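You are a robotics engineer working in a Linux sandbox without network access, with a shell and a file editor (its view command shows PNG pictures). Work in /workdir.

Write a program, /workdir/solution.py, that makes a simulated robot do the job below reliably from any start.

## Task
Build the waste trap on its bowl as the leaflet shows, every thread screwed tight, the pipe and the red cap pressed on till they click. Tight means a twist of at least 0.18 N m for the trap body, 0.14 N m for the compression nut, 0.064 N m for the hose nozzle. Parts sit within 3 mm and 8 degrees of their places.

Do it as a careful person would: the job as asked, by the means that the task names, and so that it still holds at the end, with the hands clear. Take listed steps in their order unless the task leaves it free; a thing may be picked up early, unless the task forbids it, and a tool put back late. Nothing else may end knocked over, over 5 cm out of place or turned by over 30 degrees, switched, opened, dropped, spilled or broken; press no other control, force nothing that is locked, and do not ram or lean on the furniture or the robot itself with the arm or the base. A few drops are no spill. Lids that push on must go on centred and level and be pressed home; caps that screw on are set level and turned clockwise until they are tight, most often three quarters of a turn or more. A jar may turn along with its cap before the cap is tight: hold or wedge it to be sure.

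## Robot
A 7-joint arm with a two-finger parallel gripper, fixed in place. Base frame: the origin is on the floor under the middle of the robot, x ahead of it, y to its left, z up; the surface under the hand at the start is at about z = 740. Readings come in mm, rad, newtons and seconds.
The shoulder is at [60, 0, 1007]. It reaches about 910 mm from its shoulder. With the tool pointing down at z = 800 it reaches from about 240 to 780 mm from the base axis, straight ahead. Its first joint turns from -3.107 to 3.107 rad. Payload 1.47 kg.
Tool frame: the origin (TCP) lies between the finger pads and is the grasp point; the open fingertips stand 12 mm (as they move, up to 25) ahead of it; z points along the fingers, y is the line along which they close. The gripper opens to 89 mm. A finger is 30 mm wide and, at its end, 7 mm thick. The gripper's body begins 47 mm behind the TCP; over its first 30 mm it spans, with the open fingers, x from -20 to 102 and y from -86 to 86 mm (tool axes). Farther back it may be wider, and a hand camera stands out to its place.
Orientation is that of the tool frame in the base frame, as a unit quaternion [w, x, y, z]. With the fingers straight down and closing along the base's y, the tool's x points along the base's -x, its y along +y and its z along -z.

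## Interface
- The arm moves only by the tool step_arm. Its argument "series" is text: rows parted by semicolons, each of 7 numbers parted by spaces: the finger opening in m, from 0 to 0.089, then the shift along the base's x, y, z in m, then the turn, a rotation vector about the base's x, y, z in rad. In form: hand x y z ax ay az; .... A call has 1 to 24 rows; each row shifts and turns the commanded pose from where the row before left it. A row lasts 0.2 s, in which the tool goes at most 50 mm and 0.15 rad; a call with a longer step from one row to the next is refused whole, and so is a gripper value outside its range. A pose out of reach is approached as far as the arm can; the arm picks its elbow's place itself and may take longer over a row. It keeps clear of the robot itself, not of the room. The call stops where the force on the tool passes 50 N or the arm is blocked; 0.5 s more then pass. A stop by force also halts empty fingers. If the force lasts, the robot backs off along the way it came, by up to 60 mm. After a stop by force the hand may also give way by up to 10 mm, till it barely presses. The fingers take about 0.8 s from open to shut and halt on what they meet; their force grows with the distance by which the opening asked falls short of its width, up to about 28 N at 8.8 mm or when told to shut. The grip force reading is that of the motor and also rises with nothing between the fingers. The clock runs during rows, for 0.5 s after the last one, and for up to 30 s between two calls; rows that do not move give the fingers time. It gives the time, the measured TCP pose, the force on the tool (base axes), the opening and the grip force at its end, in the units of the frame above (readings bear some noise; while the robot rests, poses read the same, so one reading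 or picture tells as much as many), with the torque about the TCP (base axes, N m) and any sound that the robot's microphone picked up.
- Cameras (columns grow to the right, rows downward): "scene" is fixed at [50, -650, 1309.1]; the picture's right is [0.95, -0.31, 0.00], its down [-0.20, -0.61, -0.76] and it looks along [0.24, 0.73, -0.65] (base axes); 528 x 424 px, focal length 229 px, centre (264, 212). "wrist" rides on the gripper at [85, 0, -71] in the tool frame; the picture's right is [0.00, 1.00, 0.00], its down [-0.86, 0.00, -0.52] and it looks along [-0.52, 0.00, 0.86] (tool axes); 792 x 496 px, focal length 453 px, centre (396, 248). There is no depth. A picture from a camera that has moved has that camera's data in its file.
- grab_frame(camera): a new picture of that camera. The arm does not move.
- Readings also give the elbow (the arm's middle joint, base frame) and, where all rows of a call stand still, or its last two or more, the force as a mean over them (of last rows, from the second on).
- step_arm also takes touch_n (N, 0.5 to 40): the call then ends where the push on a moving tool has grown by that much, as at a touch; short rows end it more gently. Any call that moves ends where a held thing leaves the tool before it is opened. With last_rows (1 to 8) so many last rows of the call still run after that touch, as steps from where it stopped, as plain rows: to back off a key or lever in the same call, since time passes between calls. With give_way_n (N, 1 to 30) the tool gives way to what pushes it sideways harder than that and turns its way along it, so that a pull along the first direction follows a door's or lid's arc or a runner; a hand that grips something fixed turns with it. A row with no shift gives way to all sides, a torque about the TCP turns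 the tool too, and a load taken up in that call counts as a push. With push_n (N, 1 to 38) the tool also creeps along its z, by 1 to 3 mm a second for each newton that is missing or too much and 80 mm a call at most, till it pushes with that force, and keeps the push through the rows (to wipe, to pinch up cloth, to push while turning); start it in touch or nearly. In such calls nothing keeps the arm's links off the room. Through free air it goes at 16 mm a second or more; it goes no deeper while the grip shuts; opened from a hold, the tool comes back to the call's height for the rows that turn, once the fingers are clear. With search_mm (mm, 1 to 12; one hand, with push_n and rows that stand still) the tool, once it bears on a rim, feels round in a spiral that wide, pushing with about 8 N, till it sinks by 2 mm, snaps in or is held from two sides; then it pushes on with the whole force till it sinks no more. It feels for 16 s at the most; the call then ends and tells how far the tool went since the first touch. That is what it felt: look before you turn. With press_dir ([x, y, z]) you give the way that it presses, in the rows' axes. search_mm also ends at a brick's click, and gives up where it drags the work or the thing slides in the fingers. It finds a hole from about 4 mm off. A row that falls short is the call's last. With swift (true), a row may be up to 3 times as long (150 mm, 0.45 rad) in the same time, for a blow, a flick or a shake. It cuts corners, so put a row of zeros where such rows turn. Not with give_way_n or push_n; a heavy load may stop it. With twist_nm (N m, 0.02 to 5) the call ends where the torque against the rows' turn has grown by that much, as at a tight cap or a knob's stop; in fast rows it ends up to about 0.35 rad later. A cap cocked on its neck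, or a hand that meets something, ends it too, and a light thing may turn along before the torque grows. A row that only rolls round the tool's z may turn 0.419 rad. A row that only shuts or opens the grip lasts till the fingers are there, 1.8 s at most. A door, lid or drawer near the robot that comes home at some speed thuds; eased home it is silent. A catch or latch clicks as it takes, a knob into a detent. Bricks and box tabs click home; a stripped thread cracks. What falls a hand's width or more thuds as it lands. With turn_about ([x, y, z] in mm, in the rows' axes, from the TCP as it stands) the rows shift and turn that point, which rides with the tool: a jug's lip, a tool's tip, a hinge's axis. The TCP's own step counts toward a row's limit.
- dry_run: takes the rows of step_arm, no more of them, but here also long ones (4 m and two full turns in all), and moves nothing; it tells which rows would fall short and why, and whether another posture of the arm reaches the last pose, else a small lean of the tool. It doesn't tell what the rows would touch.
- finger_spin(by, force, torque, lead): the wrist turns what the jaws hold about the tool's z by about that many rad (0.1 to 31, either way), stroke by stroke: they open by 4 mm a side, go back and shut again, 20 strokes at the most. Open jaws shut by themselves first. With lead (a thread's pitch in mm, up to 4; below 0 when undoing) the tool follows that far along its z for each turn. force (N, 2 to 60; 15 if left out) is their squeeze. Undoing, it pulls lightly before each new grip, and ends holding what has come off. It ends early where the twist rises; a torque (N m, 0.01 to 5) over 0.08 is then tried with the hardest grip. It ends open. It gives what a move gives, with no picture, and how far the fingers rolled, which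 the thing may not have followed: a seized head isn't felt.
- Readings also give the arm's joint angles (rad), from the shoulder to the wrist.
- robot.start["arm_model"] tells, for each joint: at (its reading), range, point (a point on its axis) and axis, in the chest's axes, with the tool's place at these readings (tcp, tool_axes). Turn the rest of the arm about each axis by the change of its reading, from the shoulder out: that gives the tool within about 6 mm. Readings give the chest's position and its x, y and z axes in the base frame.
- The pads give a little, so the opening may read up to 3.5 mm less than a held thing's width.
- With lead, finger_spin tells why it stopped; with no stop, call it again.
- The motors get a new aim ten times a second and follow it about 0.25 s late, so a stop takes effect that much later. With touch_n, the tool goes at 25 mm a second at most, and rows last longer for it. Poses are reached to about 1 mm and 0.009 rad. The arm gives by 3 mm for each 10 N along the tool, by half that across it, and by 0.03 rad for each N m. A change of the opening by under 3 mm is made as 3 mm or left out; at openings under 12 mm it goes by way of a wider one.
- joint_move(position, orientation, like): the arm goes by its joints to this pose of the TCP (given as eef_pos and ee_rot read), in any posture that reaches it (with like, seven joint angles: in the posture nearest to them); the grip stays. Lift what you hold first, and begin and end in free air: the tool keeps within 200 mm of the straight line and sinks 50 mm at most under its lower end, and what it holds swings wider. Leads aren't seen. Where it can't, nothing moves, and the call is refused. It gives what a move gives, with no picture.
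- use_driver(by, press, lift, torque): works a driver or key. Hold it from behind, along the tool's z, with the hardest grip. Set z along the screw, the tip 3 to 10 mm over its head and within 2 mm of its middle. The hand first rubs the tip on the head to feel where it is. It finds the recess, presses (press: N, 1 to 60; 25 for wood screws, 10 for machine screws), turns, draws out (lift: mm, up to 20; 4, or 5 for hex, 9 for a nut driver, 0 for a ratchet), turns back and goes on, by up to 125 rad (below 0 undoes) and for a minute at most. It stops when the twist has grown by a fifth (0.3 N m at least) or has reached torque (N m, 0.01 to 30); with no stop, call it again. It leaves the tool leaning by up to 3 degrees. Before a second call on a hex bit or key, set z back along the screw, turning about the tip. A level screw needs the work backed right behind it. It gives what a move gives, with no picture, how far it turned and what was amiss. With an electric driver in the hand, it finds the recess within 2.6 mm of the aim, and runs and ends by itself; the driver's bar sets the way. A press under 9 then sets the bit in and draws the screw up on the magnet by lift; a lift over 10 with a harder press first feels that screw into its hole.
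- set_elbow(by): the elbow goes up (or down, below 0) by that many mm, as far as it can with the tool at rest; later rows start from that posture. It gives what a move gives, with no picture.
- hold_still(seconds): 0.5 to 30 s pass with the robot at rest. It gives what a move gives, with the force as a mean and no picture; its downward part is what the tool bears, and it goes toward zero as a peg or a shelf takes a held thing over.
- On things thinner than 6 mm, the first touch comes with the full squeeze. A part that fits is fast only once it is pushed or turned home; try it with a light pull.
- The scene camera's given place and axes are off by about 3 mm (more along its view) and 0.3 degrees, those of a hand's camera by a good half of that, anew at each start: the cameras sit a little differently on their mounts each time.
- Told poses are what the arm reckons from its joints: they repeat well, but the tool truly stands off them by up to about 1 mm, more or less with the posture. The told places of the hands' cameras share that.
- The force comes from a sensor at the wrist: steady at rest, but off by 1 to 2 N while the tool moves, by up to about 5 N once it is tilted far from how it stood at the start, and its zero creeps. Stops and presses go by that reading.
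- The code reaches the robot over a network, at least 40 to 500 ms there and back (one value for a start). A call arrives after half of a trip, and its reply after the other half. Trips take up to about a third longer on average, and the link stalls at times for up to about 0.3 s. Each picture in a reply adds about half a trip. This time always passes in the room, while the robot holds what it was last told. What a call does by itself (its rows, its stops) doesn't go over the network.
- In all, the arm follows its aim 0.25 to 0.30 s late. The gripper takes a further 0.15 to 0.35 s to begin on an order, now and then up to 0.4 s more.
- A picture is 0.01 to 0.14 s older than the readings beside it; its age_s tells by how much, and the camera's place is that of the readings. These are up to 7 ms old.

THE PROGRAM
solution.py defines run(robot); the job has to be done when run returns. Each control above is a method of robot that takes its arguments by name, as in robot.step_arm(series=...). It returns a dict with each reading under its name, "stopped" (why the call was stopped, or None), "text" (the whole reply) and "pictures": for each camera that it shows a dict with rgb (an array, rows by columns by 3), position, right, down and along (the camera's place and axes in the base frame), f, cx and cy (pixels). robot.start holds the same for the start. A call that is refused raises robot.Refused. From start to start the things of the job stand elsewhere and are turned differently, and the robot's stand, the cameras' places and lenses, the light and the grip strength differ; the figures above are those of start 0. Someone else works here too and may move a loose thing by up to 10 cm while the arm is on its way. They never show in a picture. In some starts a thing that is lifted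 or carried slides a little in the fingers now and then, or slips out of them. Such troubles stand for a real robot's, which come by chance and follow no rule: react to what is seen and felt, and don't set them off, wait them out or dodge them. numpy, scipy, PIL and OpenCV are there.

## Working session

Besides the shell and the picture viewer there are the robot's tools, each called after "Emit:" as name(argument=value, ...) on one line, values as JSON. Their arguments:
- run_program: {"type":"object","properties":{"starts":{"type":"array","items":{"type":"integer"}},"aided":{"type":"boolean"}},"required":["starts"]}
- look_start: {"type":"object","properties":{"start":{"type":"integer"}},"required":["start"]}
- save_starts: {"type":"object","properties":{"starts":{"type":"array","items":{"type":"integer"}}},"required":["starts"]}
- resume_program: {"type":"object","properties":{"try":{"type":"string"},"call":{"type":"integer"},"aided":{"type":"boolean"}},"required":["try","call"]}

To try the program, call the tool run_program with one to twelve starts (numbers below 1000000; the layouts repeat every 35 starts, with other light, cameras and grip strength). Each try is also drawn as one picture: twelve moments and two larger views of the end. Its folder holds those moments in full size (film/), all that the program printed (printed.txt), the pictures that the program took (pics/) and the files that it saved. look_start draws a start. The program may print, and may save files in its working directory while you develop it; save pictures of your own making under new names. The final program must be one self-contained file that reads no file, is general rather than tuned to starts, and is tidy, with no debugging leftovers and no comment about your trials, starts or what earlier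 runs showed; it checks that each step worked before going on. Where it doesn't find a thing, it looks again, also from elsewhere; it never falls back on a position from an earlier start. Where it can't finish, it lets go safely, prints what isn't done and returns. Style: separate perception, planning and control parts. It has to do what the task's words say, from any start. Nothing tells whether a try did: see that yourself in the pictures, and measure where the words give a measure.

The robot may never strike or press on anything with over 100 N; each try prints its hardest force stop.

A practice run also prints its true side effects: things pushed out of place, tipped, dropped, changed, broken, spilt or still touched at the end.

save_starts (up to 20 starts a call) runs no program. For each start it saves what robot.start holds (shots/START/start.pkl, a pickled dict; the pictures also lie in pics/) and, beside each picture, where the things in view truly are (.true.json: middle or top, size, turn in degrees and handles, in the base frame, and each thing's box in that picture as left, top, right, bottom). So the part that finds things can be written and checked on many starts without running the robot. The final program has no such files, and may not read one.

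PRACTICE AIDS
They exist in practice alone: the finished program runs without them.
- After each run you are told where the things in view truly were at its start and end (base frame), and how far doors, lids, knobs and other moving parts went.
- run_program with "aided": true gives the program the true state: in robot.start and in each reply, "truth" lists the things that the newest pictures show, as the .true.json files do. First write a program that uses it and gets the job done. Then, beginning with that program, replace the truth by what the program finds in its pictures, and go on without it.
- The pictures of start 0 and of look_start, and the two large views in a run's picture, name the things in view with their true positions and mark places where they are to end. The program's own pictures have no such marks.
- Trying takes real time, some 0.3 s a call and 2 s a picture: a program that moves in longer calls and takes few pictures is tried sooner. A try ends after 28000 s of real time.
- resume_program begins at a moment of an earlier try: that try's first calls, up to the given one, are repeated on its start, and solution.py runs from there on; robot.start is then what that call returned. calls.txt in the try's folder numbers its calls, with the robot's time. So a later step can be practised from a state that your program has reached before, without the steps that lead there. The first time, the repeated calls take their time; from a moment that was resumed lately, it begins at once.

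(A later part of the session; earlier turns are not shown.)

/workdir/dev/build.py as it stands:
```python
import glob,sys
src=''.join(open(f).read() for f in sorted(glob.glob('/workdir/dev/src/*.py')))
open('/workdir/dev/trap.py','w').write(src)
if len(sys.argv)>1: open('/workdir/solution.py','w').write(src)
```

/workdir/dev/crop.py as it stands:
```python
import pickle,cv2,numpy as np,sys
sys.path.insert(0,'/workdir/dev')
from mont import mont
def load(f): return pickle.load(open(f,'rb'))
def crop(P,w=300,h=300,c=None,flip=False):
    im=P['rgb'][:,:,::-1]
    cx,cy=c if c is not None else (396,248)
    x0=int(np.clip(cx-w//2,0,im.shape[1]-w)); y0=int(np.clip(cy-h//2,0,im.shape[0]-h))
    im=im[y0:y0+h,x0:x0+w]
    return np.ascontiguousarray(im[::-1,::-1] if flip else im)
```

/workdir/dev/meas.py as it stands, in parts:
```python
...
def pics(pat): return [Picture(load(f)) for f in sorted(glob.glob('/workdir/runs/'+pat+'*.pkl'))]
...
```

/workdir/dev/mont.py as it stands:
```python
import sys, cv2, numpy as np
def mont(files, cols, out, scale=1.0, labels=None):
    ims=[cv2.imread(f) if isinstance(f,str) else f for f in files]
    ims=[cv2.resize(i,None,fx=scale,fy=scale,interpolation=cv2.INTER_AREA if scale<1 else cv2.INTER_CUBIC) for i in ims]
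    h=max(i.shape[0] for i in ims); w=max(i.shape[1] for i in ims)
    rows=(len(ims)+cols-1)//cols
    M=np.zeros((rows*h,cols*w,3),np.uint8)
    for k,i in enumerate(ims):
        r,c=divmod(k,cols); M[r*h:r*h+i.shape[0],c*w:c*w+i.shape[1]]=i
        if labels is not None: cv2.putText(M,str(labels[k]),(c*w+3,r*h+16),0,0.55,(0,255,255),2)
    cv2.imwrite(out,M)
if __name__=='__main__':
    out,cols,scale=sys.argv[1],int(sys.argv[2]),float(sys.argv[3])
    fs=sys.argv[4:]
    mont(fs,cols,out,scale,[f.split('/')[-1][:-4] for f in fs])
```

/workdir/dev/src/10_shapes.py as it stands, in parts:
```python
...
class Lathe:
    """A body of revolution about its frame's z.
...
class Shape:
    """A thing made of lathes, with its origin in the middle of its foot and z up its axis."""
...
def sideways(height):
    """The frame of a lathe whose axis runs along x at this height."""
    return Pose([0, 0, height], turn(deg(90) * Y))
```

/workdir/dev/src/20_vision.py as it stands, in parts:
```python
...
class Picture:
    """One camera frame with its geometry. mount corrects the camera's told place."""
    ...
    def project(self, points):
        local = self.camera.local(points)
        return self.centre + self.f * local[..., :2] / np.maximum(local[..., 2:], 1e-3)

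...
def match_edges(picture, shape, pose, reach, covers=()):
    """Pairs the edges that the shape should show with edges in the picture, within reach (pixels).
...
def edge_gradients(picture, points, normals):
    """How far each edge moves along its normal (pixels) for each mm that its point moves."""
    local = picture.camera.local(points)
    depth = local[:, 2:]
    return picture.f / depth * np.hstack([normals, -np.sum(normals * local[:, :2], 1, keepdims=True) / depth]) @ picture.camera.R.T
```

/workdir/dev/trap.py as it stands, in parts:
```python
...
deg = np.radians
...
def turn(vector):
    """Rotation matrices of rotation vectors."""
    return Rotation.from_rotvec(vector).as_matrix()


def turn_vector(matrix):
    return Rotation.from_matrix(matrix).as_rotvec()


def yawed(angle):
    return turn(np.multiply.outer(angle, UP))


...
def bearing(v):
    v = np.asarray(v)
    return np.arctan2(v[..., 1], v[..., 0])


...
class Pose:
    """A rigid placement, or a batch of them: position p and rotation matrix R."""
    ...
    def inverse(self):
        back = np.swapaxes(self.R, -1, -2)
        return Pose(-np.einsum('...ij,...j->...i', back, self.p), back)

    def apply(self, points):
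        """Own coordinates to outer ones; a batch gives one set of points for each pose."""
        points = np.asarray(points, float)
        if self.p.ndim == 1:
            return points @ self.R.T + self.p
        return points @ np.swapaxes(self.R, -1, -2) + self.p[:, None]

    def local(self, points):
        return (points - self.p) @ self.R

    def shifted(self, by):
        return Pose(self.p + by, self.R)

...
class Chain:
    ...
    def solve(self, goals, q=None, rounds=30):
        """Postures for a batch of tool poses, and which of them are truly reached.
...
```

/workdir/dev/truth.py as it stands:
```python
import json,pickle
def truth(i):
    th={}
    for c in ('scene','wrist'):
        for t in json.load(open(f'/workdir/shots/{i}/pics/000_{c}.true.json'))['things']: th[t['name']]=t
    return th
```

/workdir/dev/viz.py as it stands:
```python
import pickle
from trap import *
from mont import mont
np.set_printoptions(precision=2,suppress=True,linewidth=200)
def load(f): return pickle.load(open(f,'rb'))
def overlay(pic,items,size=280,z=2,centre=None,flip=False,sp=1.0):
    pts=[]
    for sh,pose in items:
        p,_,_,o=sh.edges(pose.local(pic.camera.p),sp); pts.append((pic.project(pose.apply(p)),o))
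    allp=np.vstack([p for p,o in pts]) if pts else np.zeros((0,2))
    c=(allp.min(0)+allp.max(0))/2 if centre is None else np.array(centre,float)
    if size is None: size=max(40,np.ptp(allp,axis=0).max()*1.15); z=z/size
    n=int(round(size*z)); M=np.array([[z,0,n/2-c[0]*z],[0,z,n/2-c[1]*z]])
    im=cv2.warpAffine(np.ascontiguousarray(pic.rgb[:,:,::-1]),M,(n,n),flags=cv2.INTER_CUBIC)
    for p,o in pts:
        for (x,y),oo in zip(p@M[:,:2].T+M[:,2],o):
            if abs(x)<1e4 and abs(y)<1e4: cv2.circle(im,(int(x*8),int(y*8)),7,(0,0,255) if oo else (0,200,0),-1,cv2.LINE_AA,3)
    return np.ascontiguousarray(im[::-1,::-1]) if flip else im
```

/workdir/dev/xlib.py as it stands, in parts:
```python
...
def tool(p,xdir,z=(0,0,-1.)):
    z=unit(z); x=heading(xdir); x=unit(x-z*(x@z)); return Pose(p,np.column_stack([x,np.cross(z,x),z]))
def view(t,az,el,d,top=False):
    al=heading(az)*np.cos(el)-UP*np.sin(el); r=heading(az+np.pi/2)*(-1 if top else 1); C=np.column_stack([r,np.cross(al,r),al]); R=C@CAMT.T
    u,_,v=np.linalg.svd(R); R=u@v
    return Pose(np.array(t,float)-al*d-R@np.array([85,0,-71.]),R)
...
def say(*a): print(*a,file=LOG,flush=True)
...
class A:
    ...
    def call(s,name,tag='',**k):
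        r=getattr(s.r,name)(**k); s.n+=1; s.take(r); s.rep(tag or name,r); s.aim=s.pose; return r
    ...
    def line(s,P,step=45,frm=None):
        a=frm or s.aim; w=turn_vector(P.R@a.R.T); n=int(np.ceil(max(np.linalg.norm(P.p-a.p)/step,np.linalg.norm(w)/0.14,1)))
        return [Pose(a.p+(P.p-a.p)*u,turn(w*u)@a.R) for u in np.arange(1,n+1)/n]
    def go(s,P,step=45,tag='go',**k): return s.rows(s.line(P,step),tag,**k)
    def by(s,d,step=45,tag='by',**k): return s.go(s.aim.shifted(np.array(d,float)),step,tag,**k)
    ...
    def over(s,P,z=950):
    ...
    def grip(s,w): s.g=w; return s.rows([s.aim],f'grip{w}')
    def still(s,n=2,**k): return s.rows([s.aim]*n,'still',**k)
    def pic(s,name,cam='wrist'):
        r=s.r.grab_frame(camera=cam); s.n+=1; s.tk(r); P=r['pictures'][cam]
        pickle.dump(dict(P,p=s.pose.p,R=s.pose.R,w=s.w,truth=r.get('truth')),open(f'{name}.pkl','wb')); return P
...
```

View /workdir/out/a.png

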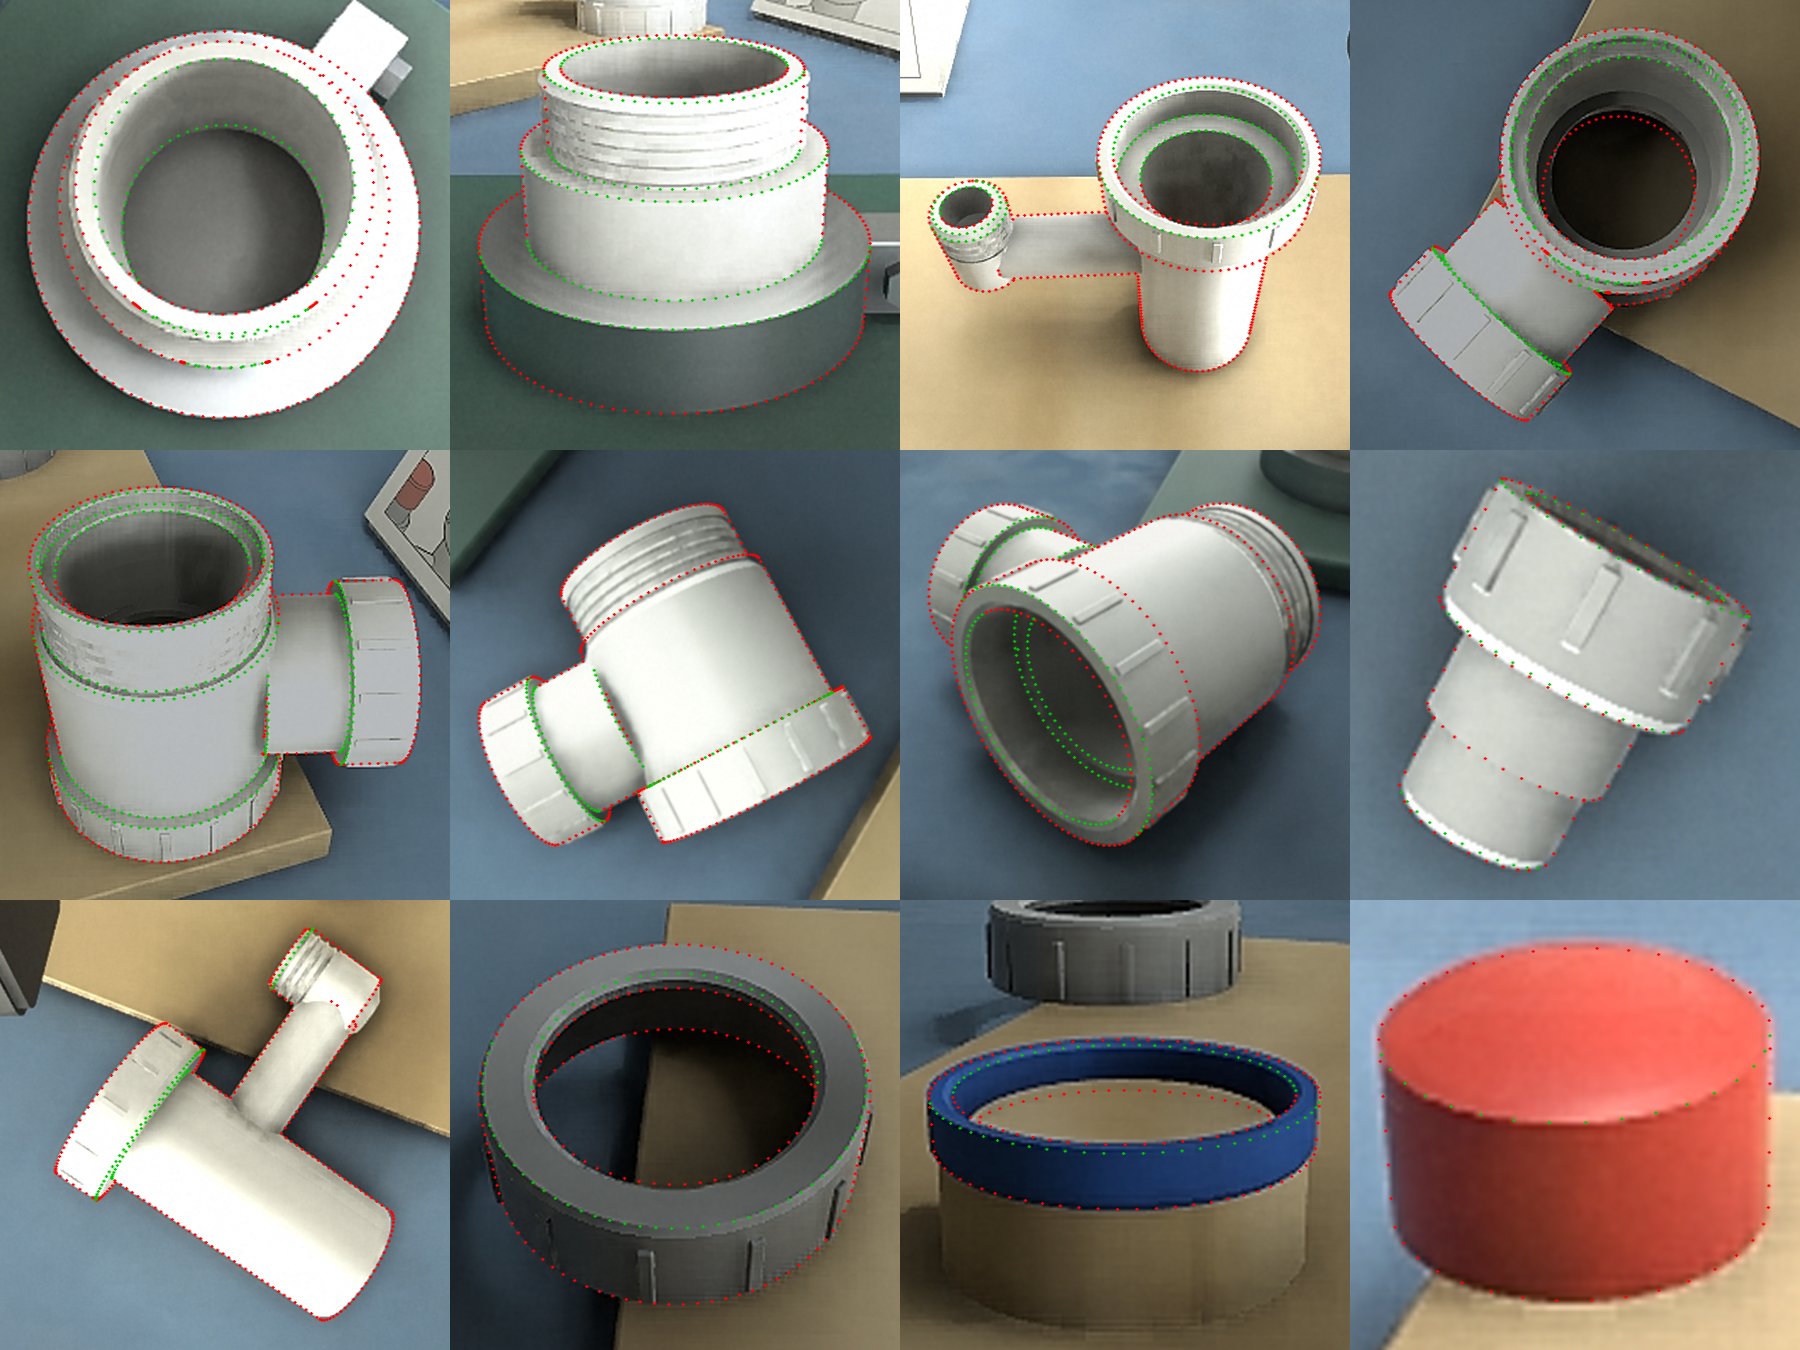

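```bash
cd /workdir/dev; cat >> src/10_shapes.py <<'E'


BOWL = Shape(Lathe([(0, 12), (37.9, 12), (37.9, 28), (28.9, 28), (28.9, 46), (23.8, 46), (23.8, 60.2), (23, 61),
                    (20.8, 61), (20.8, 19.6), (0, 19.6)]))
SEALING_RING = Shape(Lathe([(25.3, 0), (28, 0), (28.9, 0.9), (28.9, 3.1), (28, 4), (25.3, 4), (24.4, 3.1), (24.4, 0.9)]))
BODY = Shape(Lathe([(24.7, 0), (29.9, 0), (29.9, 14), (26.9, 14), (26.9, 52.5), (24.8, 54), (24.8, 70), (23.2, 70),
                    (23.2, 66.2), (20.1, 66.2), (20.1, 14), (24.7, 14)]),
             Lathe([(15, 24), (18.9, 24), (18.9, 41.8), (21.9, 41.8), (21.9, 56), (16.7, 56), (16.7, 45), (15, 45)],
                   sideways(33)))
BLUE_WASHER = Shape(Lathe([(20, 0), (22.4, 0), (22.7, 6.5), (22.2, 7), (20.5, 7), (20, 6.5)]))
NUT = Shape(Lathe([(25.6, 0), (28.3, 0), (28.3, 16.5), (27, 18), (21.5, 18), (20.6, 17), (20.6, 15), (25.6, 15)]))
PIPE = Shape(Lathe([(17, 0), (19, 0), (19.9, 1), (19.9, 76), (27.3, 76), (27.3, 90), (23.5, 90), (23.5, 80), (17, 80)]),
             Lathe([(0, 18), (9.5, 18), (9.5, 60), (0, 60)], sideways(52)),
             Lathe([(0, 42.5), (10.9, 45), (10.9, 70.5), (9.5, 72), (7.3, 72), (7.3, 55), (0, 55)], Pose([66, 0, 0])))
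NOZZLE = Shape(Lathe([(11.3, 0), (14.3, 0), (14.3, 13), (13.2, 14), (10.4, 14), (10.4, 23.8), (9, 24.2), (9, 33.1),
                      (8.2, 34), (6.4, 34), (6.4, 12), (11.3, 12)]))
CAP = Shape(Lathe([(9.5, 0), (11.8, 0), (11.8, 11.8), (7, 12.6), (0, 13), (0, 10), (9.5, 10)]))
FLAT_WASHER = Shape(Lathe([(18.3, 0), (22.9, 0), (22.9, 4), (18.3, 4)]))
E
cat >> src/20_vision.py <<'E'


def edge_equations(picture, shape, pose, reach, covers):
    """Rows for a least-squares step of the pose (shift, turn) and of the camera, with misses and weights."""
    points, normals, miss, clear = match_edges(picture, shape, pose, reach, covers)
    pull = edge_gradients(picture, points, normals)
    own = pull @ picture.camera.R
    rows = np.hstack([pull, np.cross(points - pose.p, pull), -own, -np.cross(picture.camera.local(points), own)])
    return rows, miss, clear / (1 + (2 * miss / reach) ** 2)


def refine(shape, guess, pictures, doubt, reaches=(10, 7, 5, 3, 2, 1.5), covers=()):
    """Fits a shape's edges to pictures. Gives its pose and how well it fits (0 to 1).

    doubt tells how far the guess may be off: across, up and down (mm), in tilt and in yaw (rad).
    """
    firmness = 1 / np.array(doubt, float)[[0, 0, 1, 2, 2, 3]] ** 2
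    pose, quality = guess, 0.0
    for reach in reaches:
        found = [edge_equations(picture, shape, pose, reach, covers) for picture in pictures]
        rows, miss, weight = (np.concatenate(column) for column in zip(*found))
        if len(miss) < 10:
            return pose, 0.0
        rows, quality = rows[:, :6], weight.mean()
        weight = weight / reach ** 2
        drift = np.r_[pose.p - guess.p, turn_vector(pose.R @ guess.R.T)]
        step = np.linalg.solve(rows.T @ (rows * weight[:, None]) + np.diag(firmness),
                               rows.T @ (weight * miss) - firmness * drift)
        pose = Pose(pose.p + step[:3], turn(step[3:]) @ pose.R)
    return pose, quality


def calibrate(shape, pose, pictures):
    """Finds how the hand camera truly sits, from views of one upright thing from several sides."""
    mount = Pose()
    firmness = 1 / np.array([20, 20, 20, 1e-5, 1e-5, 1e-5, 2, 2, 2, 0.003, 0.003, 0.003]) ** 2
    for reach in (10, 7, 5, 4, 3, 2.5, 2, 1.5, 1.5):
        found = [edge_equations(picture, shape, pose, reach, ()) for picture in pictures]
        rows, miss, weight = (np.concatenate(column) for column in zip(*found))
        weight = weight / reach ** 2
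        drift = np.r_[np.zeros(6), mount.p, turn_vector(mount.R)]
        step = np.linalg.solve(rows.T @ (rows * weight[:, None]) + np.diag(firmness),
                               rows.T @ (weight * miss) - firmness * drift)
        pose, mount = pose.shifted(step[:3]), mount @ Pose(step[6:9], turn(step[9:]))
        for picture in pictures:
            picture.camera = picture.told @ mount
    return mount, pose
E
python3 build.py; python3 - <<'E'
from viz import *
ims=[]
for w in (89,55,25,0):
    F=load(f'/workdir/runs/007_start14/fing{w}.pkl'); pic=Picture(F,Pose([-1.39,-.86,-1.12])); T=Pose(F['p'],F['R']); w=F['w']
    tip=25.2-55+np.sqrt(55**2-(w/2-9.2)**2)
    im=np.clip(255*(F['rgb'][:,:,::-1]/255.)**0.5,0,255).astype(np.uint8).copy()
    for s in (1,):
        for z,t in ((0,0),(0,7),(-10,7),(-20,7),(-30,7),(-40,7),(-30,14),(-40,14),(-50,14),(-50,24)):
            a,b=pic.project(T.apply([[15,s*(w/2+t),tip+z],[-15,s*(w/2+t),tip+z]])); cv2.line(im,tuple(a.astype(int)),tuple(b.astype(int)),(0,0,255) if t<8 else (0,255,0),1)
    ims.append(im[260:,:])
mont(ims,2,'/workdir/out/a.png',1.1)
E
```

```text
(no output)
```

View /workdir/out/a.png

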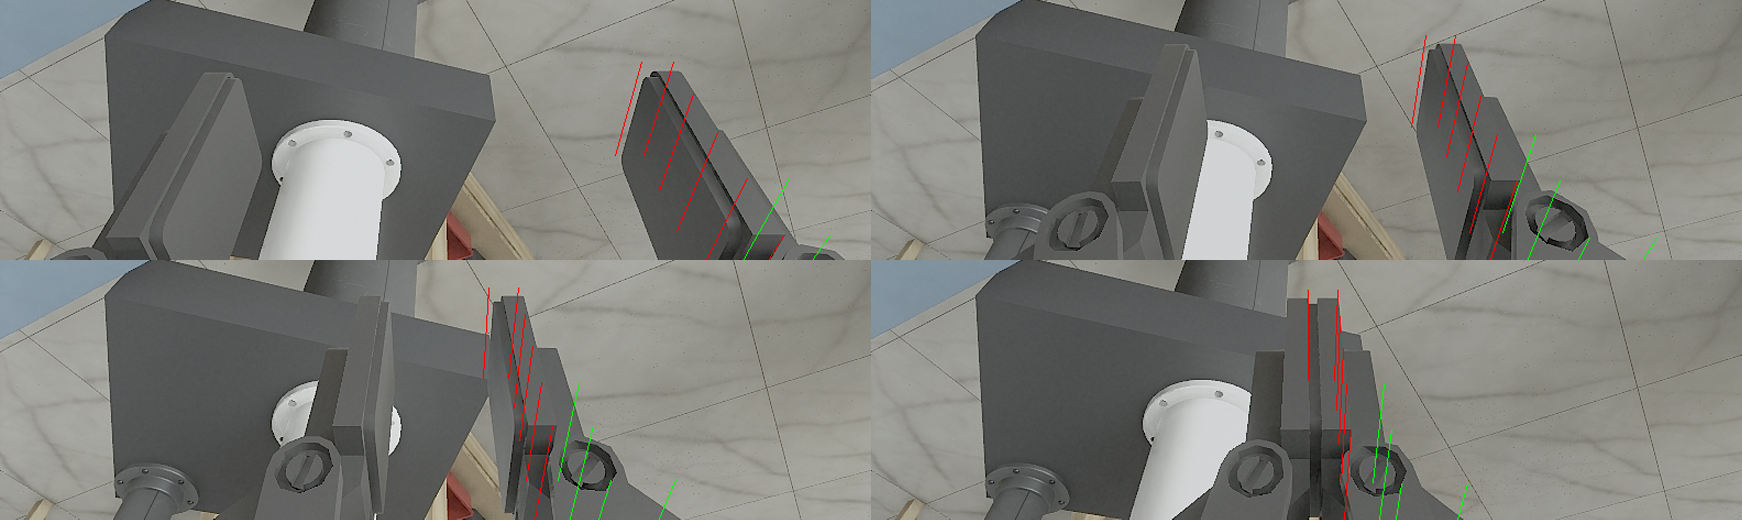

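```bash
cd /workdir; cat >> dev/xlib.py <<'E'
def tip(w): return 25.2-55+np.sqrt(55**2-(w/2-9.2)**2)
def mask(pic,T,w):
    m=np.zeros(pic.free.shape,np.uint8); t=tip(w)
    for s in (-1,1):
        for xs,ys,zs in (((-16,16),(-0.5,8.5),(-37,1)),((-10,10),(6,15),(-45,-8)),((-14,14),(3,30),(-62,-32))):
            c=np.array([[x,s*(w/2+y),t+z] for x in xs for y in ys for z in zs])
            cv2.fillConvexPoly(m,cv2.convexHull(pic.project(T.apply(c)).astype(np.int32)),1)
    pic.free=cv2.dilate(m,np.ones((5,5),np.uint8))==0
def shot(a,name):
    p=Picture(a.pic(name),getattr(a,'mount',None)); mask(p,a.pose,a.w); p.tool=a.pose; return p
def show(name,pic,items):
    from viz import overlay
    cv2.imwrite(name+'.png',overlay(pic,items,None,450,sp=2))
E
cat > solution.py <<'E'
import sys; sys.path.insert(0,'/workdir/dev')
from xlib import *
from truth import truth
import os
def run(robot):
    st=int(os.getcwd().split('start')[-1]); th=truth(st); a=A(robot)
    def foot(n): t=th[n]; return np.array([*t['centre'][:2],t['foot_top_z'][0]])
    B=foot('trap bowl stand'); b=bearing(B-[60,0,0]); pics=[]
    for k,(az,el,d) in enumerate([(180,85,170),(90,60,250),(-90,50,150),(180,50,230)]):
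        a.over(view(B+[0,0,50],b+deg(az),deg(el),d),z=900 if k==0 else 0); pics.append(shot(a,f'cal{k}'))
    a.mount,bowl=calibrate(BOWL,Pose(B),pics); say('mount',a.mount.p,np.degrees(turn_vector(a.mount.R)),bowl.p,[refine(BOWL,bowl,[p],(5,0.01,1e-4,1e-4))[0].p-bowl.p for p in pics])
    pickle.dump((a.mount,bowl),open('cal.pk','wb'))
    def fetch(n,shape,w,h,squeeze,guess=None,yaw=None,spare=12):
        c=foot(n) if guess is None else guess.p; yw=bearing(c-[60,0,0]) if yaw is None else yaw
        a.g=min(89,w+spare); a.over(tool(c+[0,0,h+tip(w)+45],yw),z=900); p=shot(a,n[:4]+'_see')
        P,q=refine(shape,guess or Pose(c),[p],(5,0.4,1e-4,0.1)); say(n,P.p,q,c); show(n[:4]+'_see',p,[(shape,P)])
        a.go(tool(P.p+[0,0,h+tip(w)],yw),step=20); a.still(1); a.grip(w-squeeze); a.still(1); H=a.pose.inverse()@P
        a.by([0,0,40],step=15); p=shot(a,n[:4]+'_held'); P2,q=refine(shape,a.pose@H,[p],(3,0.7,0.03,0.1)); H2=a.pose.inverse()@P2
        say('held',H.p,H2.p,np.degrees(P2.tilt),q); show(n[:4]+'_held',p,[(shape,P2)]); return H2
    def above(H,at,gap):
        T=tool([0,0,0],b); T=Pose(at+[0,0,gap]-T.R@H.p,T.R); return T
    H=fetch('sealing ring',SEALING_RING,58,-1,2.5 if st==14 else 1.2)
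    a.over(above(H,bowl.p+[0,0,61],15),z=900); shot(a,'seal_over')
    a.go(above(H,bowl.p+[0,0,46],0.5),step=3,touch_n=2); shot(a,'seal_down'); a.grip(70); a.by([0,0,50]); shot(a,'seal_done')
    t=th['trap body']; G=Pose(t['centre'],yawed(deg(t['yaw']+90)))@Pose([-13,0,-35])
    H=fetch('trap body',BODY,50,57,50,G,spare=16)
    a.over(above(H,bowl.p+[0,0,61],10),z=930); shot(a,'body_over')
    a.go(above(H,bowl.p+[0,0,46],0),step=2,touch_n=5); a.still(); shot(a,'body_down')
    for k in range(3):
        r=a.call('finger_spin',by=6.0,force=30,torque=0.22,lead=3); p=shot(a,f'body_spin{k}')
    a.g=70; a.by([0,0,50]); shot(a,'body_done')
E
```

```text
(no output)
```

Emit:
run_program(starts=[14,12], aided=true)

```text
start 14: the program ran to its end; ended at 82 s after 45 calls; force stops 0; side effects: none; picture: runs/008_start14/film.png
truly, at the start (base frame, mm): trap bowl stand middle [301.0, 327.0, 770.0], turned -49.0 degrees; sealing ring middle [97.0, 448.0, 768.0], turned -47.0 degrees; compression washer middle [29.0, 522.0, 769.0], turned -47.0 degrees; flat washer middle [484.0, 37.0, 768.0], turned -50.0 degrees; trap body middle [260.0, 550.0, 787.0], turned -63.0 degrees; compression nut middle [98.0, 666.0, 761.0], turned 159.0 degrees; inlet pipe middle [554.0, 163.0, 797.0], turned -50.0 degrees; hose nozzle middle [484.0, 140.0, 769.0], turned -63.0 degrees; blanking cap middle [489.0, 242.0, 758.0], turned -71.0 degrees; trap parts board middle [115.0, 533.0, 754.0], turned -47.0 degrees; trap leaflet middle [470.0, 602.0, 873.0], turned -48.0 degrees; inlet parts board middle [499.0, 128.0, 759.0], turned -50.0 degrees
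truly, at the end (base frame, mm): trap bowl stand middle [211.0, 302.0, 770.0], turned -29.0 degrees; sealing ring middle [95.0, 448.0, 768.0], turned -47.0 degrees; compression washer middle [29.0, 522.0, 769.0], turned -47.0 degrees; flat washer middle [484.0, 37.0, 768.0], turned -50.0 degrees; trap body middle [311.0, 330.0, 784.0], turned 132.0 degrees; compression nut middle [98.0, 666.0, 761.0], turned 159.0 degrees; inlet pipe middle [554.0, 163.0, 797.0], turned -50.0 degrees; hose nozzle middle [484.0, 140.0, 769.0], turned -63.0 degrees; blanking cap middle [489.0, 242.0, 758.0], turned -71.0 degrees; trap parts board middle [115.0, 533.0, 754.0], turned -47.0 degrees; inlet parts board middle [499.0, 128.0, 759.0], turned -50.0 degrees; trap leaflet middle [470.0, 602.0, 873.0], turned -48.0 degrees

start 12: the program ran to its end; ended at 68 s after 45 calls; force stops 0; side effects: none; picture: runs/008_start12/film.png
truly, at the start (base frame, mm): trap bowl stand middle [254.0, 420.0, 770.0], turned 170.0 degrees; sealing ring middle [36.0, 578.0, 768.0], turned -59.0 degrees; compression washer middle [-14.0, 664.0, 769.0], turned -59.0 degrees; flat washer middle [544.0, 102.0, 768.0], turned -41.0 degrees; trap body middle [218.0, 630.0, 787.0], turned 39.0 degrees; compression nut middle [114.0, 630.0, 761.0], turned 102.0 degrees; inlet pipe middle [594.0, 237.0, 797.0], turned -41.0 degrees; hose nozzle middle [527.0, 184.0, 769.0], turned 75.0 degrees; blanking cap middle [497.0, 309.0, 758.0], turned -144.0 degrees; trap parts board middle [71.0, 657.0, 754.0], turned -59.0 degrees
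truly, at the end (base frame, mm): trap bowl stand middle [254.0, 420.0, 770.0], turned 170.0 degrees; sealing ring middle [37.0, 578.0, 768.0], turned -59.0 degrees; compression washer middle [-14.0, 664.0, 769.0], turned -59.0 degrees; flat washer middle [544.0, 102.0, 768.0], turned -41.0 degrees; trap body middle [172.0, 676.0, 787.0], turned 47.0 degrees; compression nut middle [114.0, 631.0, 761.0], turned 102.0 degrees; inlet pipe middle [594.0, 237.0, 797.0], turned -41.0 degrees; hose nozzle middle [527.0, 184.0, 769.0], turned 75.0 degrees; blanking cap middle [497.0, 309.0, 758.0], turned -144.0 degrees; trap parts board middle [71.0, 657.0, 754.0], turned -59.0 degrees; trap leaflet middle [550.0, 602.0, 873.0], turned -44.0 degrees; inlet parts board middle [545.0, 194.0, 759.0], turned -41.0 degrees
```

```bash
cd /workdir; grep -v "    q" runs/008_start14/log.txt | cut -c1-330 | sed 's/dR=\[[^]]*\]//; s/T=\[[^]]*\]//' | tail -n +5; grep "mount\|held\|trap\|seal" runs/008_start12/log.txt;  python3 - <<'E'
import sys,glob; sys.path.insert(0,'dev')
from crop import *
d='runs/008_start14/'
mont([cv2.imread(d+'seal_see.png'),cv2.imread(d+'trap_see.png')]+[cv2.resize(crop(load(d+k+'.pkl'),496,496),(450,450)) for k in ('seal_held','body_over')],4,'out/a.png',0.8)
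E
```

```text
#8 over t=18.1 p=[332.2 370.  908.8] dp=[-0.18  0.42 -0.38]  F=[-0.1  0.2 -0.2]  w=88.7 ff=0.1 
mount [-2.2  -2.27  2.86] [-0.03 -0.    0.02] [300.14 327.13 735.64] [array([-0.  , -0.01, -0.  ]), array([-0.04,  0.01,  0.  ]), array([-0.74,  0.64, -0.  ]), array([ 0.45,  0.52, -0.  ])]
#10 over t=21.0 p=[ 96.3 448.3 831.1] dp=[-0.7   0.3  -0.41]  F=[-0.1  0.   0.1]  w=70.1 ff=0.0 
sealing ring [ 96.27 448.51 765.36] 0.40394847370461284 [ 97. 448. 766.]
#12 go t=22.5 p=[ 95.9 448.8 785.7] dp=[-0.37  0.29 -0.18]  F=[0.  0.2 0.2]  w=70.1 ff=0.0 
#13 still t=23.4 p=[ 96.4 448.6 786.1] dp=[0.13 0.09 0.22]  F=[ 0.12 -0.03  0.16]  w=70.1 ff=0.1 
#14 grip55.5 t=24.9 p=[ 96.4 448.6 786.1] dp=[0.13 0.09 0.22]  F=[ 0.12 -0.02  0.2 ]  w=56.4 ff=1.4 
#15 still t=25.7 p=[ 96.4 448.6 786.1] dp=[0.13 0.09 0.22]  F=[0.14 0.   0.2 ]  w=56.4 ff=1.5 
#16 by t=27.0 p=[ 96.4 448.  825.4] dp=[ 0.13 -0.51 -0.48]  F=[0.3 0.  0.1]  w=56.1 ff=0.0 
held [-0.07 -0.09 20.74] [-0.32  0.09 20.17] 2.2330362343434795 0.06797554451598037
#18 over t=30.3 p=[300.2 327.5 832. ] dp=[-0.06  0.06  0.19]  F=[-0.1  0.   0.2]  w=56.1 ff=0.1 
#20 go t=33.2 p=[300.  327.7 802.5] dp=[-0.26  0.26  0.19]  F=[ 0.2 -0.1  0.1]  w=56.1 ff=0.0 
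#22 grip70 t=34.8 p=[300.  327.8 802.7] dp=[-0.26  0.36  0.39]  F=[-0.01 -0.03  0.12]  w=70.1 ff=0.0 
#23 by t=35.9 p=[300.4 327.6 852.5] dp=[0.14 0.16 0.19]  F=[0.  0.3 0.4]  w=70.1 ff=0.0 
#25 over t=38.7 p=[248.5 544.  877.3] dp=[ 0.08 -0.1   0.42]  F=[0.3 0.  0.3]  w=66.0 ff=0.0 
trap body [246.75 543.21 751.08] 0.404726675656634 [248.42 544.1  752.  ]
#27 go t=40.3 p=[246.5 543.7 831.2] dp=[-0.25  0.49  0.23]  F=[0.2 0.3 0.1]  w=66.0 ff=0.1 
#28 still t=41.1 p=[246.6 543.6 831.6] dp=[-0.15  0.39  0.63]  F=[0.12 0.04 0.23]  w=66.0 ff=0.1 
#29 grip0 t=43.1 p=[247.  543.9 831.8] dp=[0.25 0.69 0.83]  F=[ 0.15 -0.22  1.42]  w=49.6 ff=27.9 
#30 still t=44.0 p=[247.  544.  831.8] dp=[0.25 0.79 0.83]  F=[0.3  0.2  2.76]  w=49.6 ff=27.9 
#31 by t=45.2 p=[247.1 543.6 871. ] dp=[0.35 0.39 0.03]  F=[ 0.3 -0.1 -0.8]  w=49.6 ff=27.6 
held [-1.09 -0.16 80.71] [-1.16 -2.37 81.81] 1.401003766793702 0.3456400904903315
#33 over t=48.2 p=[302.4 326.9 888.6] dp=[-0.34  0.24  0.14]  F=[-0.1  0.2 -0.3]  w=49.6 ff=27.3 
#35 go t=51.6 p=[302.7 326.6 864.1] dp=[-0.04 -0.06  0.64]  F=[ 0.2 -0.1 -0.6]  w=49.6 ff=27.8 
#36 still t=52.7 p=[302.8 326.7 864.3] dp=[0.06 0.04 0.84]  F=[ 0.19 -0.01 -0.59]  w=49.6 ff=27.8 
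#38 finger_spin t=75.6 p=[302.7 327.  859.5] dp=[-0.04  0.34 -3.96]  F=[-0.08 -0.16  0.12]  w=0.0 ff=21.7 ['fingers rolled: 2.618', 'strokes: 2', 'stopped: the grip shut on nothing']
#40 finger_spin t=77.9 p=[302.7 327.  859.5] dp=[0. 0. 0.]  F=[-0.09 -0.17  0.13]  w=0.0 ff=21.4 ['fingers rolled: 0.0', 'strokes: 0', 'stopped: the jaws are shut, and hold nothing']
#42 finger_spin t=80.3 p=[302.7 327.  859.5] dp=[0. 0. 0.]  F=[-0.1  -0.18  0.11]  w=0.0 ff=21.9 ['fingers rolled: 0.0', 'strokes: 0', 'stopped: the jaws are shut, and hold nothing']
#44 by t=81.7 p=[302.6 327.  910.4] dp=[-0.1  0.   0.9]  F=[-0.4 -0.2  0. ]  w=69.8 ff=0.1 
mount [ 1.13 -0.32  0.29] [-0.08 -0.26  0.01] [254.05 420.47 740.44] [array([-0.1 ,  0.05, -0.  ]), array([ 0.01, -0.05,  0.  ]), array([ 0.02,  0.  , -0.  ]), array([ 0.12, -0.11,  0.  ])]
sealing ring [ 37.28 578.73 765.76] 0.44198052760977624 [ 36. 578. 766.]
held [-0.36  0.54 19.65] [ 0.44 -0.75 19.62] 0.9418174069739789 0.03132833445609794
trap body [227.4  619.33 752.02] 0.03969823130443903 [226.18 619.9  752.  ]
held [ 0.38  0.04 79.68] [-0.2  -0.05 79.82] 0.38579264950657566 0.039759133077452116
```

View /workdir/out/a.png

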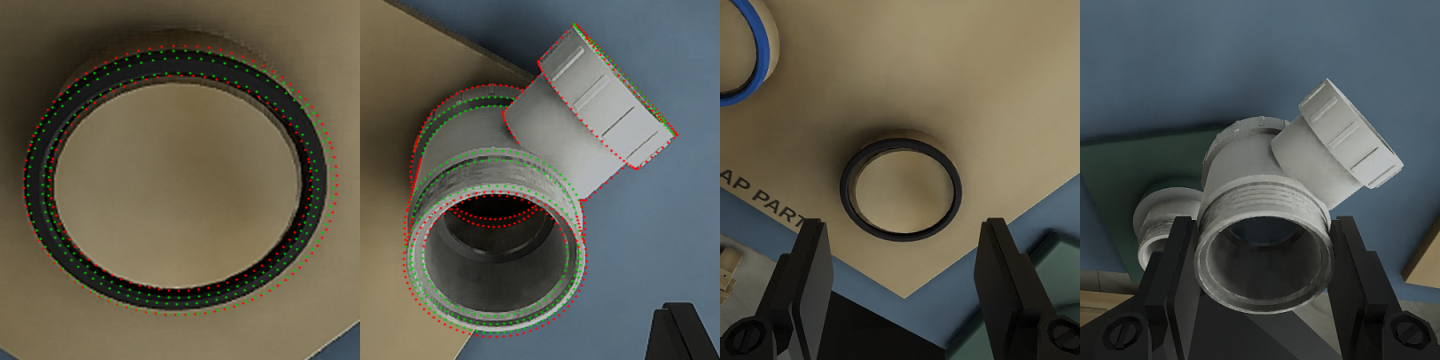

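```bash
cd /workdir; grep -v "    q" runs/008_start12/log.txt | cut -c1-330 | sed 's/dR=\[[^]]*\]//; s/T=\[[^]]*\]//' | sed -n 9,13p; cd dev; python3 - <<'E'
from viz import *
ims=[]
for s in (14,12):
    m,b=load(f'/workdir/runs/008_start{s}/cal.pk')
    ims+=[overlay(Picture(load(f'/workdir/runs/008_start{s}/cal{k}.pkl'),m),[(BOWL,b)],None,380,sp=2) for k in range(4)]
mont(ims,4,'/workdir/out/a.png')
E
```

```text
#12 go t=24.4 p=[ 36.6 579.1 785. ] dp=[-0.68  0.37 -1.27]  F=[0.2 0.  0.2]  w=70.0 ff=0.0 
#13 still t=25.4 p=[ 36.7 579.1 785.4] dp=[-0.58  0.37 -0.87]  F=[0.23 0.02 0.11]  w=70.0 ff=0.0 
#14 grip56.8 t=27.1 p=[ 36.7 579.1 785.4] dp=[-0.58  0.37 -0.87]  F=[0.23 0.03 0.14]  w=58.1 ff=1.9 
#15 still t=28.2 p=[ 36.7 579.1 785.4] dp=[-0.58  0.37 -0.87]  F=[0.22 0.04 0.13]  w=58.1 ff=2.1 
#16 by t=29.6 p=[ 36.8 578.5 825.6] dp=[-0.48 -0.23 -0.67]  F=[0. 0. 0.]  w=56.8 ff=0.1 
```

View /workdir/out/a.png

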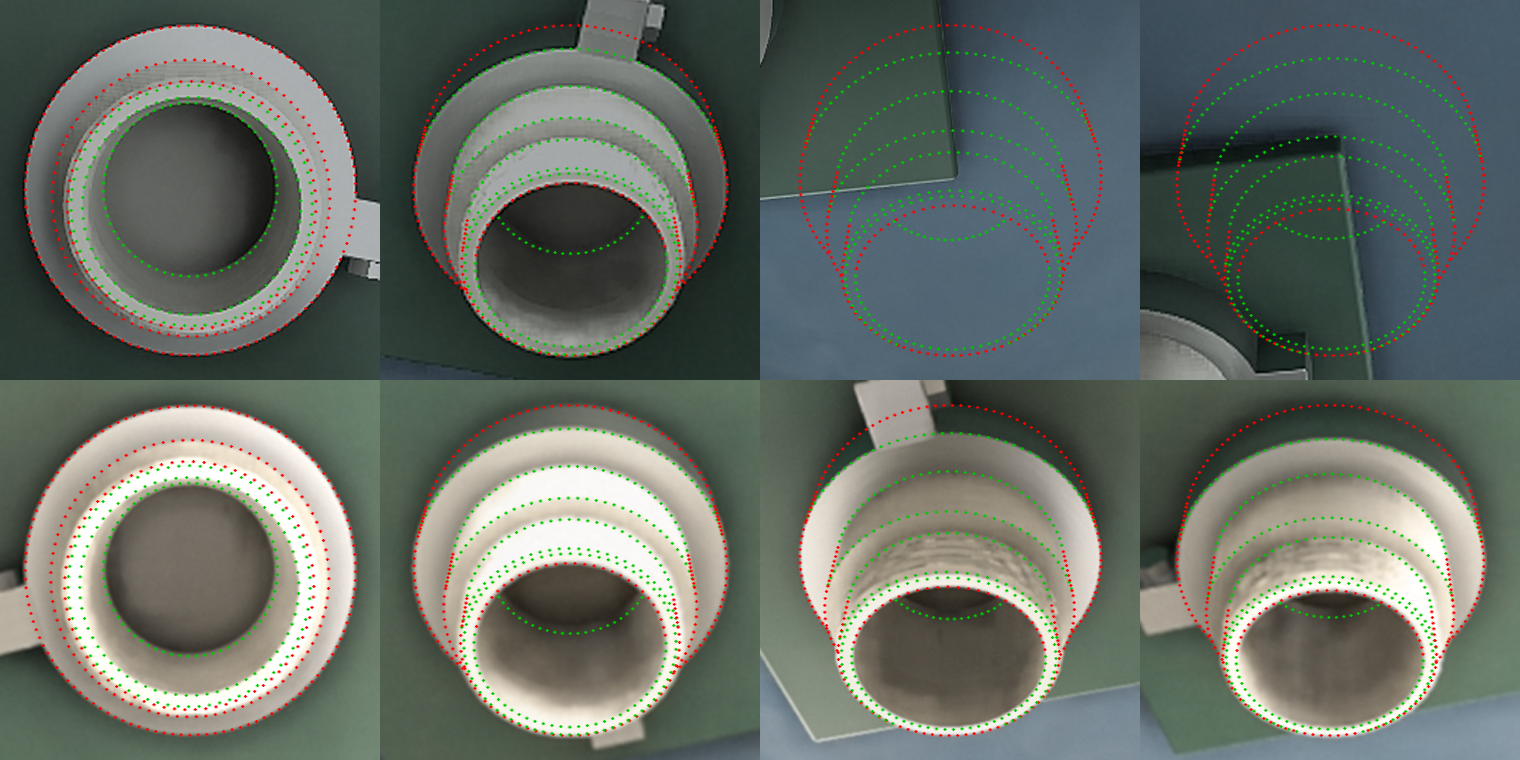

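```bash
cd /workdir
cat >> dev/xlib.py <<'E'
def fresh(a,n,z=1050):
    """truth of n, seen anew"""
    a.pic('tmp'); return a.truth[n]
def foot(t): return np.array([*t['centre'][:2],t['foot_top_z'][0]])
def cal(a,th):
    B=foot(th['trap bowl stand'])
    for tries in range(3):
        b=bearing(B-[60,0,0]); pics=[]; moved=False
        for k,(az,el,d) in enumerate([(180,85,170),(90,60,250),(-90,50,150),(180,50,230)]):
            a.over(view(B+[0,0,50],b+deg(az),deg(el),d),z=900 if k==0 else 0); pics.append(shot(a,f'cal{k}'))
            B2=foot(a.truth['trap bowl stand'])
            if np.abs(B2-B).max()>1.5: B=B2; moved=True; break
        if not moved: break
    a.mount,bowl=calibrate(BOWL,Pose(B),pics); say('mount',a.mount.p,np.degrees(turn_vector(a.mount.R)),bowl.p); pickle.dump((a.mount,bowl),open('cal.pk','wb')); return bowl
E
cat > solution.py <<'E'
import sys; sys.path.insert(0,'/workdir/dev')
from xlib import *
from truth import truth
import os
def run(robot):
    st=int(os.getcwd().split('start')[-1]); th=truth(st); a=A(robot); a.truth.update(th)
    bowl=cal(a,th)
    h={12:-1,14:-4,7:-8}[st]
    for n,shape,w in (('sealing ring',SEALING_RING,58),('compression washer',BLUE_WASHER,45.4),('flat washer',FLAT_WASHER,46)):
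        for sq in (2,4,8):
            c=foot(a.truth[n]); yw=bearing(c-[60,0,0]); a.g=w+12; a.over(tool(c+[0,0,h+tip(w)+35],yw),z=900 if sq==2 else 0); p=shot(a,'x'); c=foot(a.truth[n])
            P,q=refine(shape,Pose(c),[p],(5,0.4,1e-4,0.1)); say(n,sq,P.p,q,c)
            a.go(tool(P.p+[0,0,h+tip(w)],yw),step=20); a.still(1); a.grip(w-sq); a.by([0,0,2]); a.still(2); a.by([0,0,14],step=7); p=shot(a,f'{n[:4]}{sq}'); say('   ->',a.truth[n]['centre'],a.truth[n]['tilt'])
            a.by([0,0,-16],step=4,touch_n=2); a.grip(w+12)
E
```

```text
(no output)
```

Emit:
run_program(starts=[14,12,7], aided=true)

```text
start 14: the program ran to its end; ended at 125 s after 108 calls; force stops 0; side effects: none; picture: runs/009_start14/film.png
truly, at the start (base frame, mm): trap bowl stand middle [301.0, 327.0, 770.0], turned -49.0 degrees; sealing ring middle [97.0, 448.0, 768.0], turned -47.0 degrees; compression washer middle [29.0, 522.0, 769.0], turned -47.0 degrees; flat washer middle [484.0, 37.0, 768.0], turned -50.0 degrees; trap body middle [260.0, 550.0, 787.0], turned -63.0 degrees; compression nut middle [98.0, 666.0, 761.0], turned 159.0 degrees; inlet pipe middle [554.0, 163.0, 797.0], turned -50.0 degrees; hose nozzle middle [484.0, 140.0, 769.0], turned -63.0 degrees; blanking cap middle [489.0, 242.0, 758.0], turned -71.0 degrees; trap parts board middle [115.0, 533.0, 754.0], turned -47.0 degrees; trap leaflet middle [470.0, 602.0, 873.0], turned -48.0 degrees; inlet parts board middle [499.0, 128.0, 759.0], turned -50.0 degrees
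truly, at the end (base frame, mm): trap bowl stand middle [301.0, 327.0, 770.0], turned -49.0 degrees; sealing ring middle [95.0, 449.0, 768.0], turned -50.0 degrees; compression washer middle [27.0, 523.0, 769.0], turned -48.0 degrees; flat washer middle [485.0, 33.0, 768.0], turned -47.0 degrees; trap body middle [258.0, 549.0, 787.0], turned -63.0 degrees; compression nut middle [97.0, 666.0, 761.0], turned 158.0 degrees; inlet pipe middle [554.0, 161.0, 797.0], turned -50.0 degrees; hose nozzle middle [484.0, 138.0, 769.0], turned -63.0 degrees; blanking cap middle [489.0, 240.0, 758.0], turned -71.0 degrees; inlet parts board middle [499.0, 125.0, 759.0], turned -50.0 degrees

start 12: the program ran to its end; ended at 143 s after 109 calls; force stops 0; side effects: none; picture: runs/009_start12/film.png
truly, at the start (base frame, mm): trap bowl stand middle [254.0, 420.0, 770.0], turned 170.0 degrees; sealing ring middle [36.0, 578.0, 768.0], turned -59.0 degrees; compression washer middle [-14.0, 664.0, 769.0], turned -59.0 degrees; flat washer middle [544.0, 102.0, 768.0], turned -41.0 degrees; trap body middle [218.0, 630.0, 787.0], turned 39.0 degrees; compression nut middle [114.0, 630.0, 761.0], turned 102.0 degrees; inlet pipe middle [594.0, 237.0, 797.0], turned -41.0 degrees; hose nozzle middle [527.0, 184.0, 769.0], turned 75.0 degrees; blanking cap middle [497.0, 309.0, 758.0], turned -144.0 degrees; trap parts board middle [71.0, 657.0, 754.0], turned -59.0 degrees
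truly, at the end (base frame, mm): trap bowl stand middle [254.0, 420.0, 770.0], turned 170.0 degrees; sealing ring middle [37.0, 578.0, 768.0], turned -54.0 degrees; compression washer middle [-13.0, 664.0, 769.0], turned -59.0 degrees; flat washer middle [544.0, 102.0, 768.0], turned -40.0 degrees; trap body middle [219.0, 631.0, 787.0], turned 39.0 degrees; compression nut middle [114.0, 631.0, 761.0], turned 102.0 degrees; inlet pipe middle [594.0, 237.0, 797.0], turned -41.0 degrees; hose nozzle middle [527.0, 184.0, 769.0], turned 75.0 degrees; blanking cap middle [497.0, 309.0, 758.0], turned -144.0 degrees; inlet parts board middle [545.0, 194.0, 759.0], turned -41.0 degrees

start 7: the program ran to its end; ended at 142 s after 108 calls; force stops 0; side effects: none; picture: runs/009_start7/film.png
truly, at the start (base frame, mm): trap bowl stand middle [361.0, 350.0, 770.0], turned -149.0 degrees; sealing ring middle [114.0, 448.0, 768.0], turned -44.0 degrees; compression washer middle [43.0, 518.0, 769.0], turned -44.0 degrees; flat washer middle [512.0, 58.0, 768.0], turned -56.0 degrees; trap body middle [279.0, 551.0, 787.0], turned -109.0 degrees; compression nut middle [117.0, 634.0, 761.0], turned 135.0 degrees; inlet pipe middle [549.0, 154.0, 771.0], turned 126.0 degrees; hose nozzle middle [492.0, 128.0, 769.0], turned 147.0 degrees; blanking cap middle [402.0, 115.0, 758.0], turned -62.0 degrees; trap parts board middle [127.0, 533.0, 754.0], turned -44.0 degrees
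truly, at the end (base frame, mm): trap bowl stand middle [361.0, 350.0, 770.0], turned -149.0 degrees; sealing ring middle [116.0, 458.0, 765.0], turned -48.0 degrees; compression washer middle [44.0, 516.0, 769.0], turned -44.0 degrees; flat washer middle [512.0, 59.0, 768.0], turned -56.0 degrees; trap body middle [279.0, 549.0, 787.0], turned -108.0 degrees; compression nut middle [118.0, 632.0, 761.0], turned 135.0 degrees; inlet pipe middle [549.0, 154.0, 771.0], turned 126.0 degrees; hose nozzle middle [492.0, 128.0, 769.0], turned 147.0 degrees; blanking cap middle [402.0, 115.0, 758.0], turned -62.0 degrees; inlet parts board middle [535.0, 147.0, 759.0], turned -56.0 degrees; trap leaflet middle [581.0, 502.0, 873.0], turned -44.0 degrees
```

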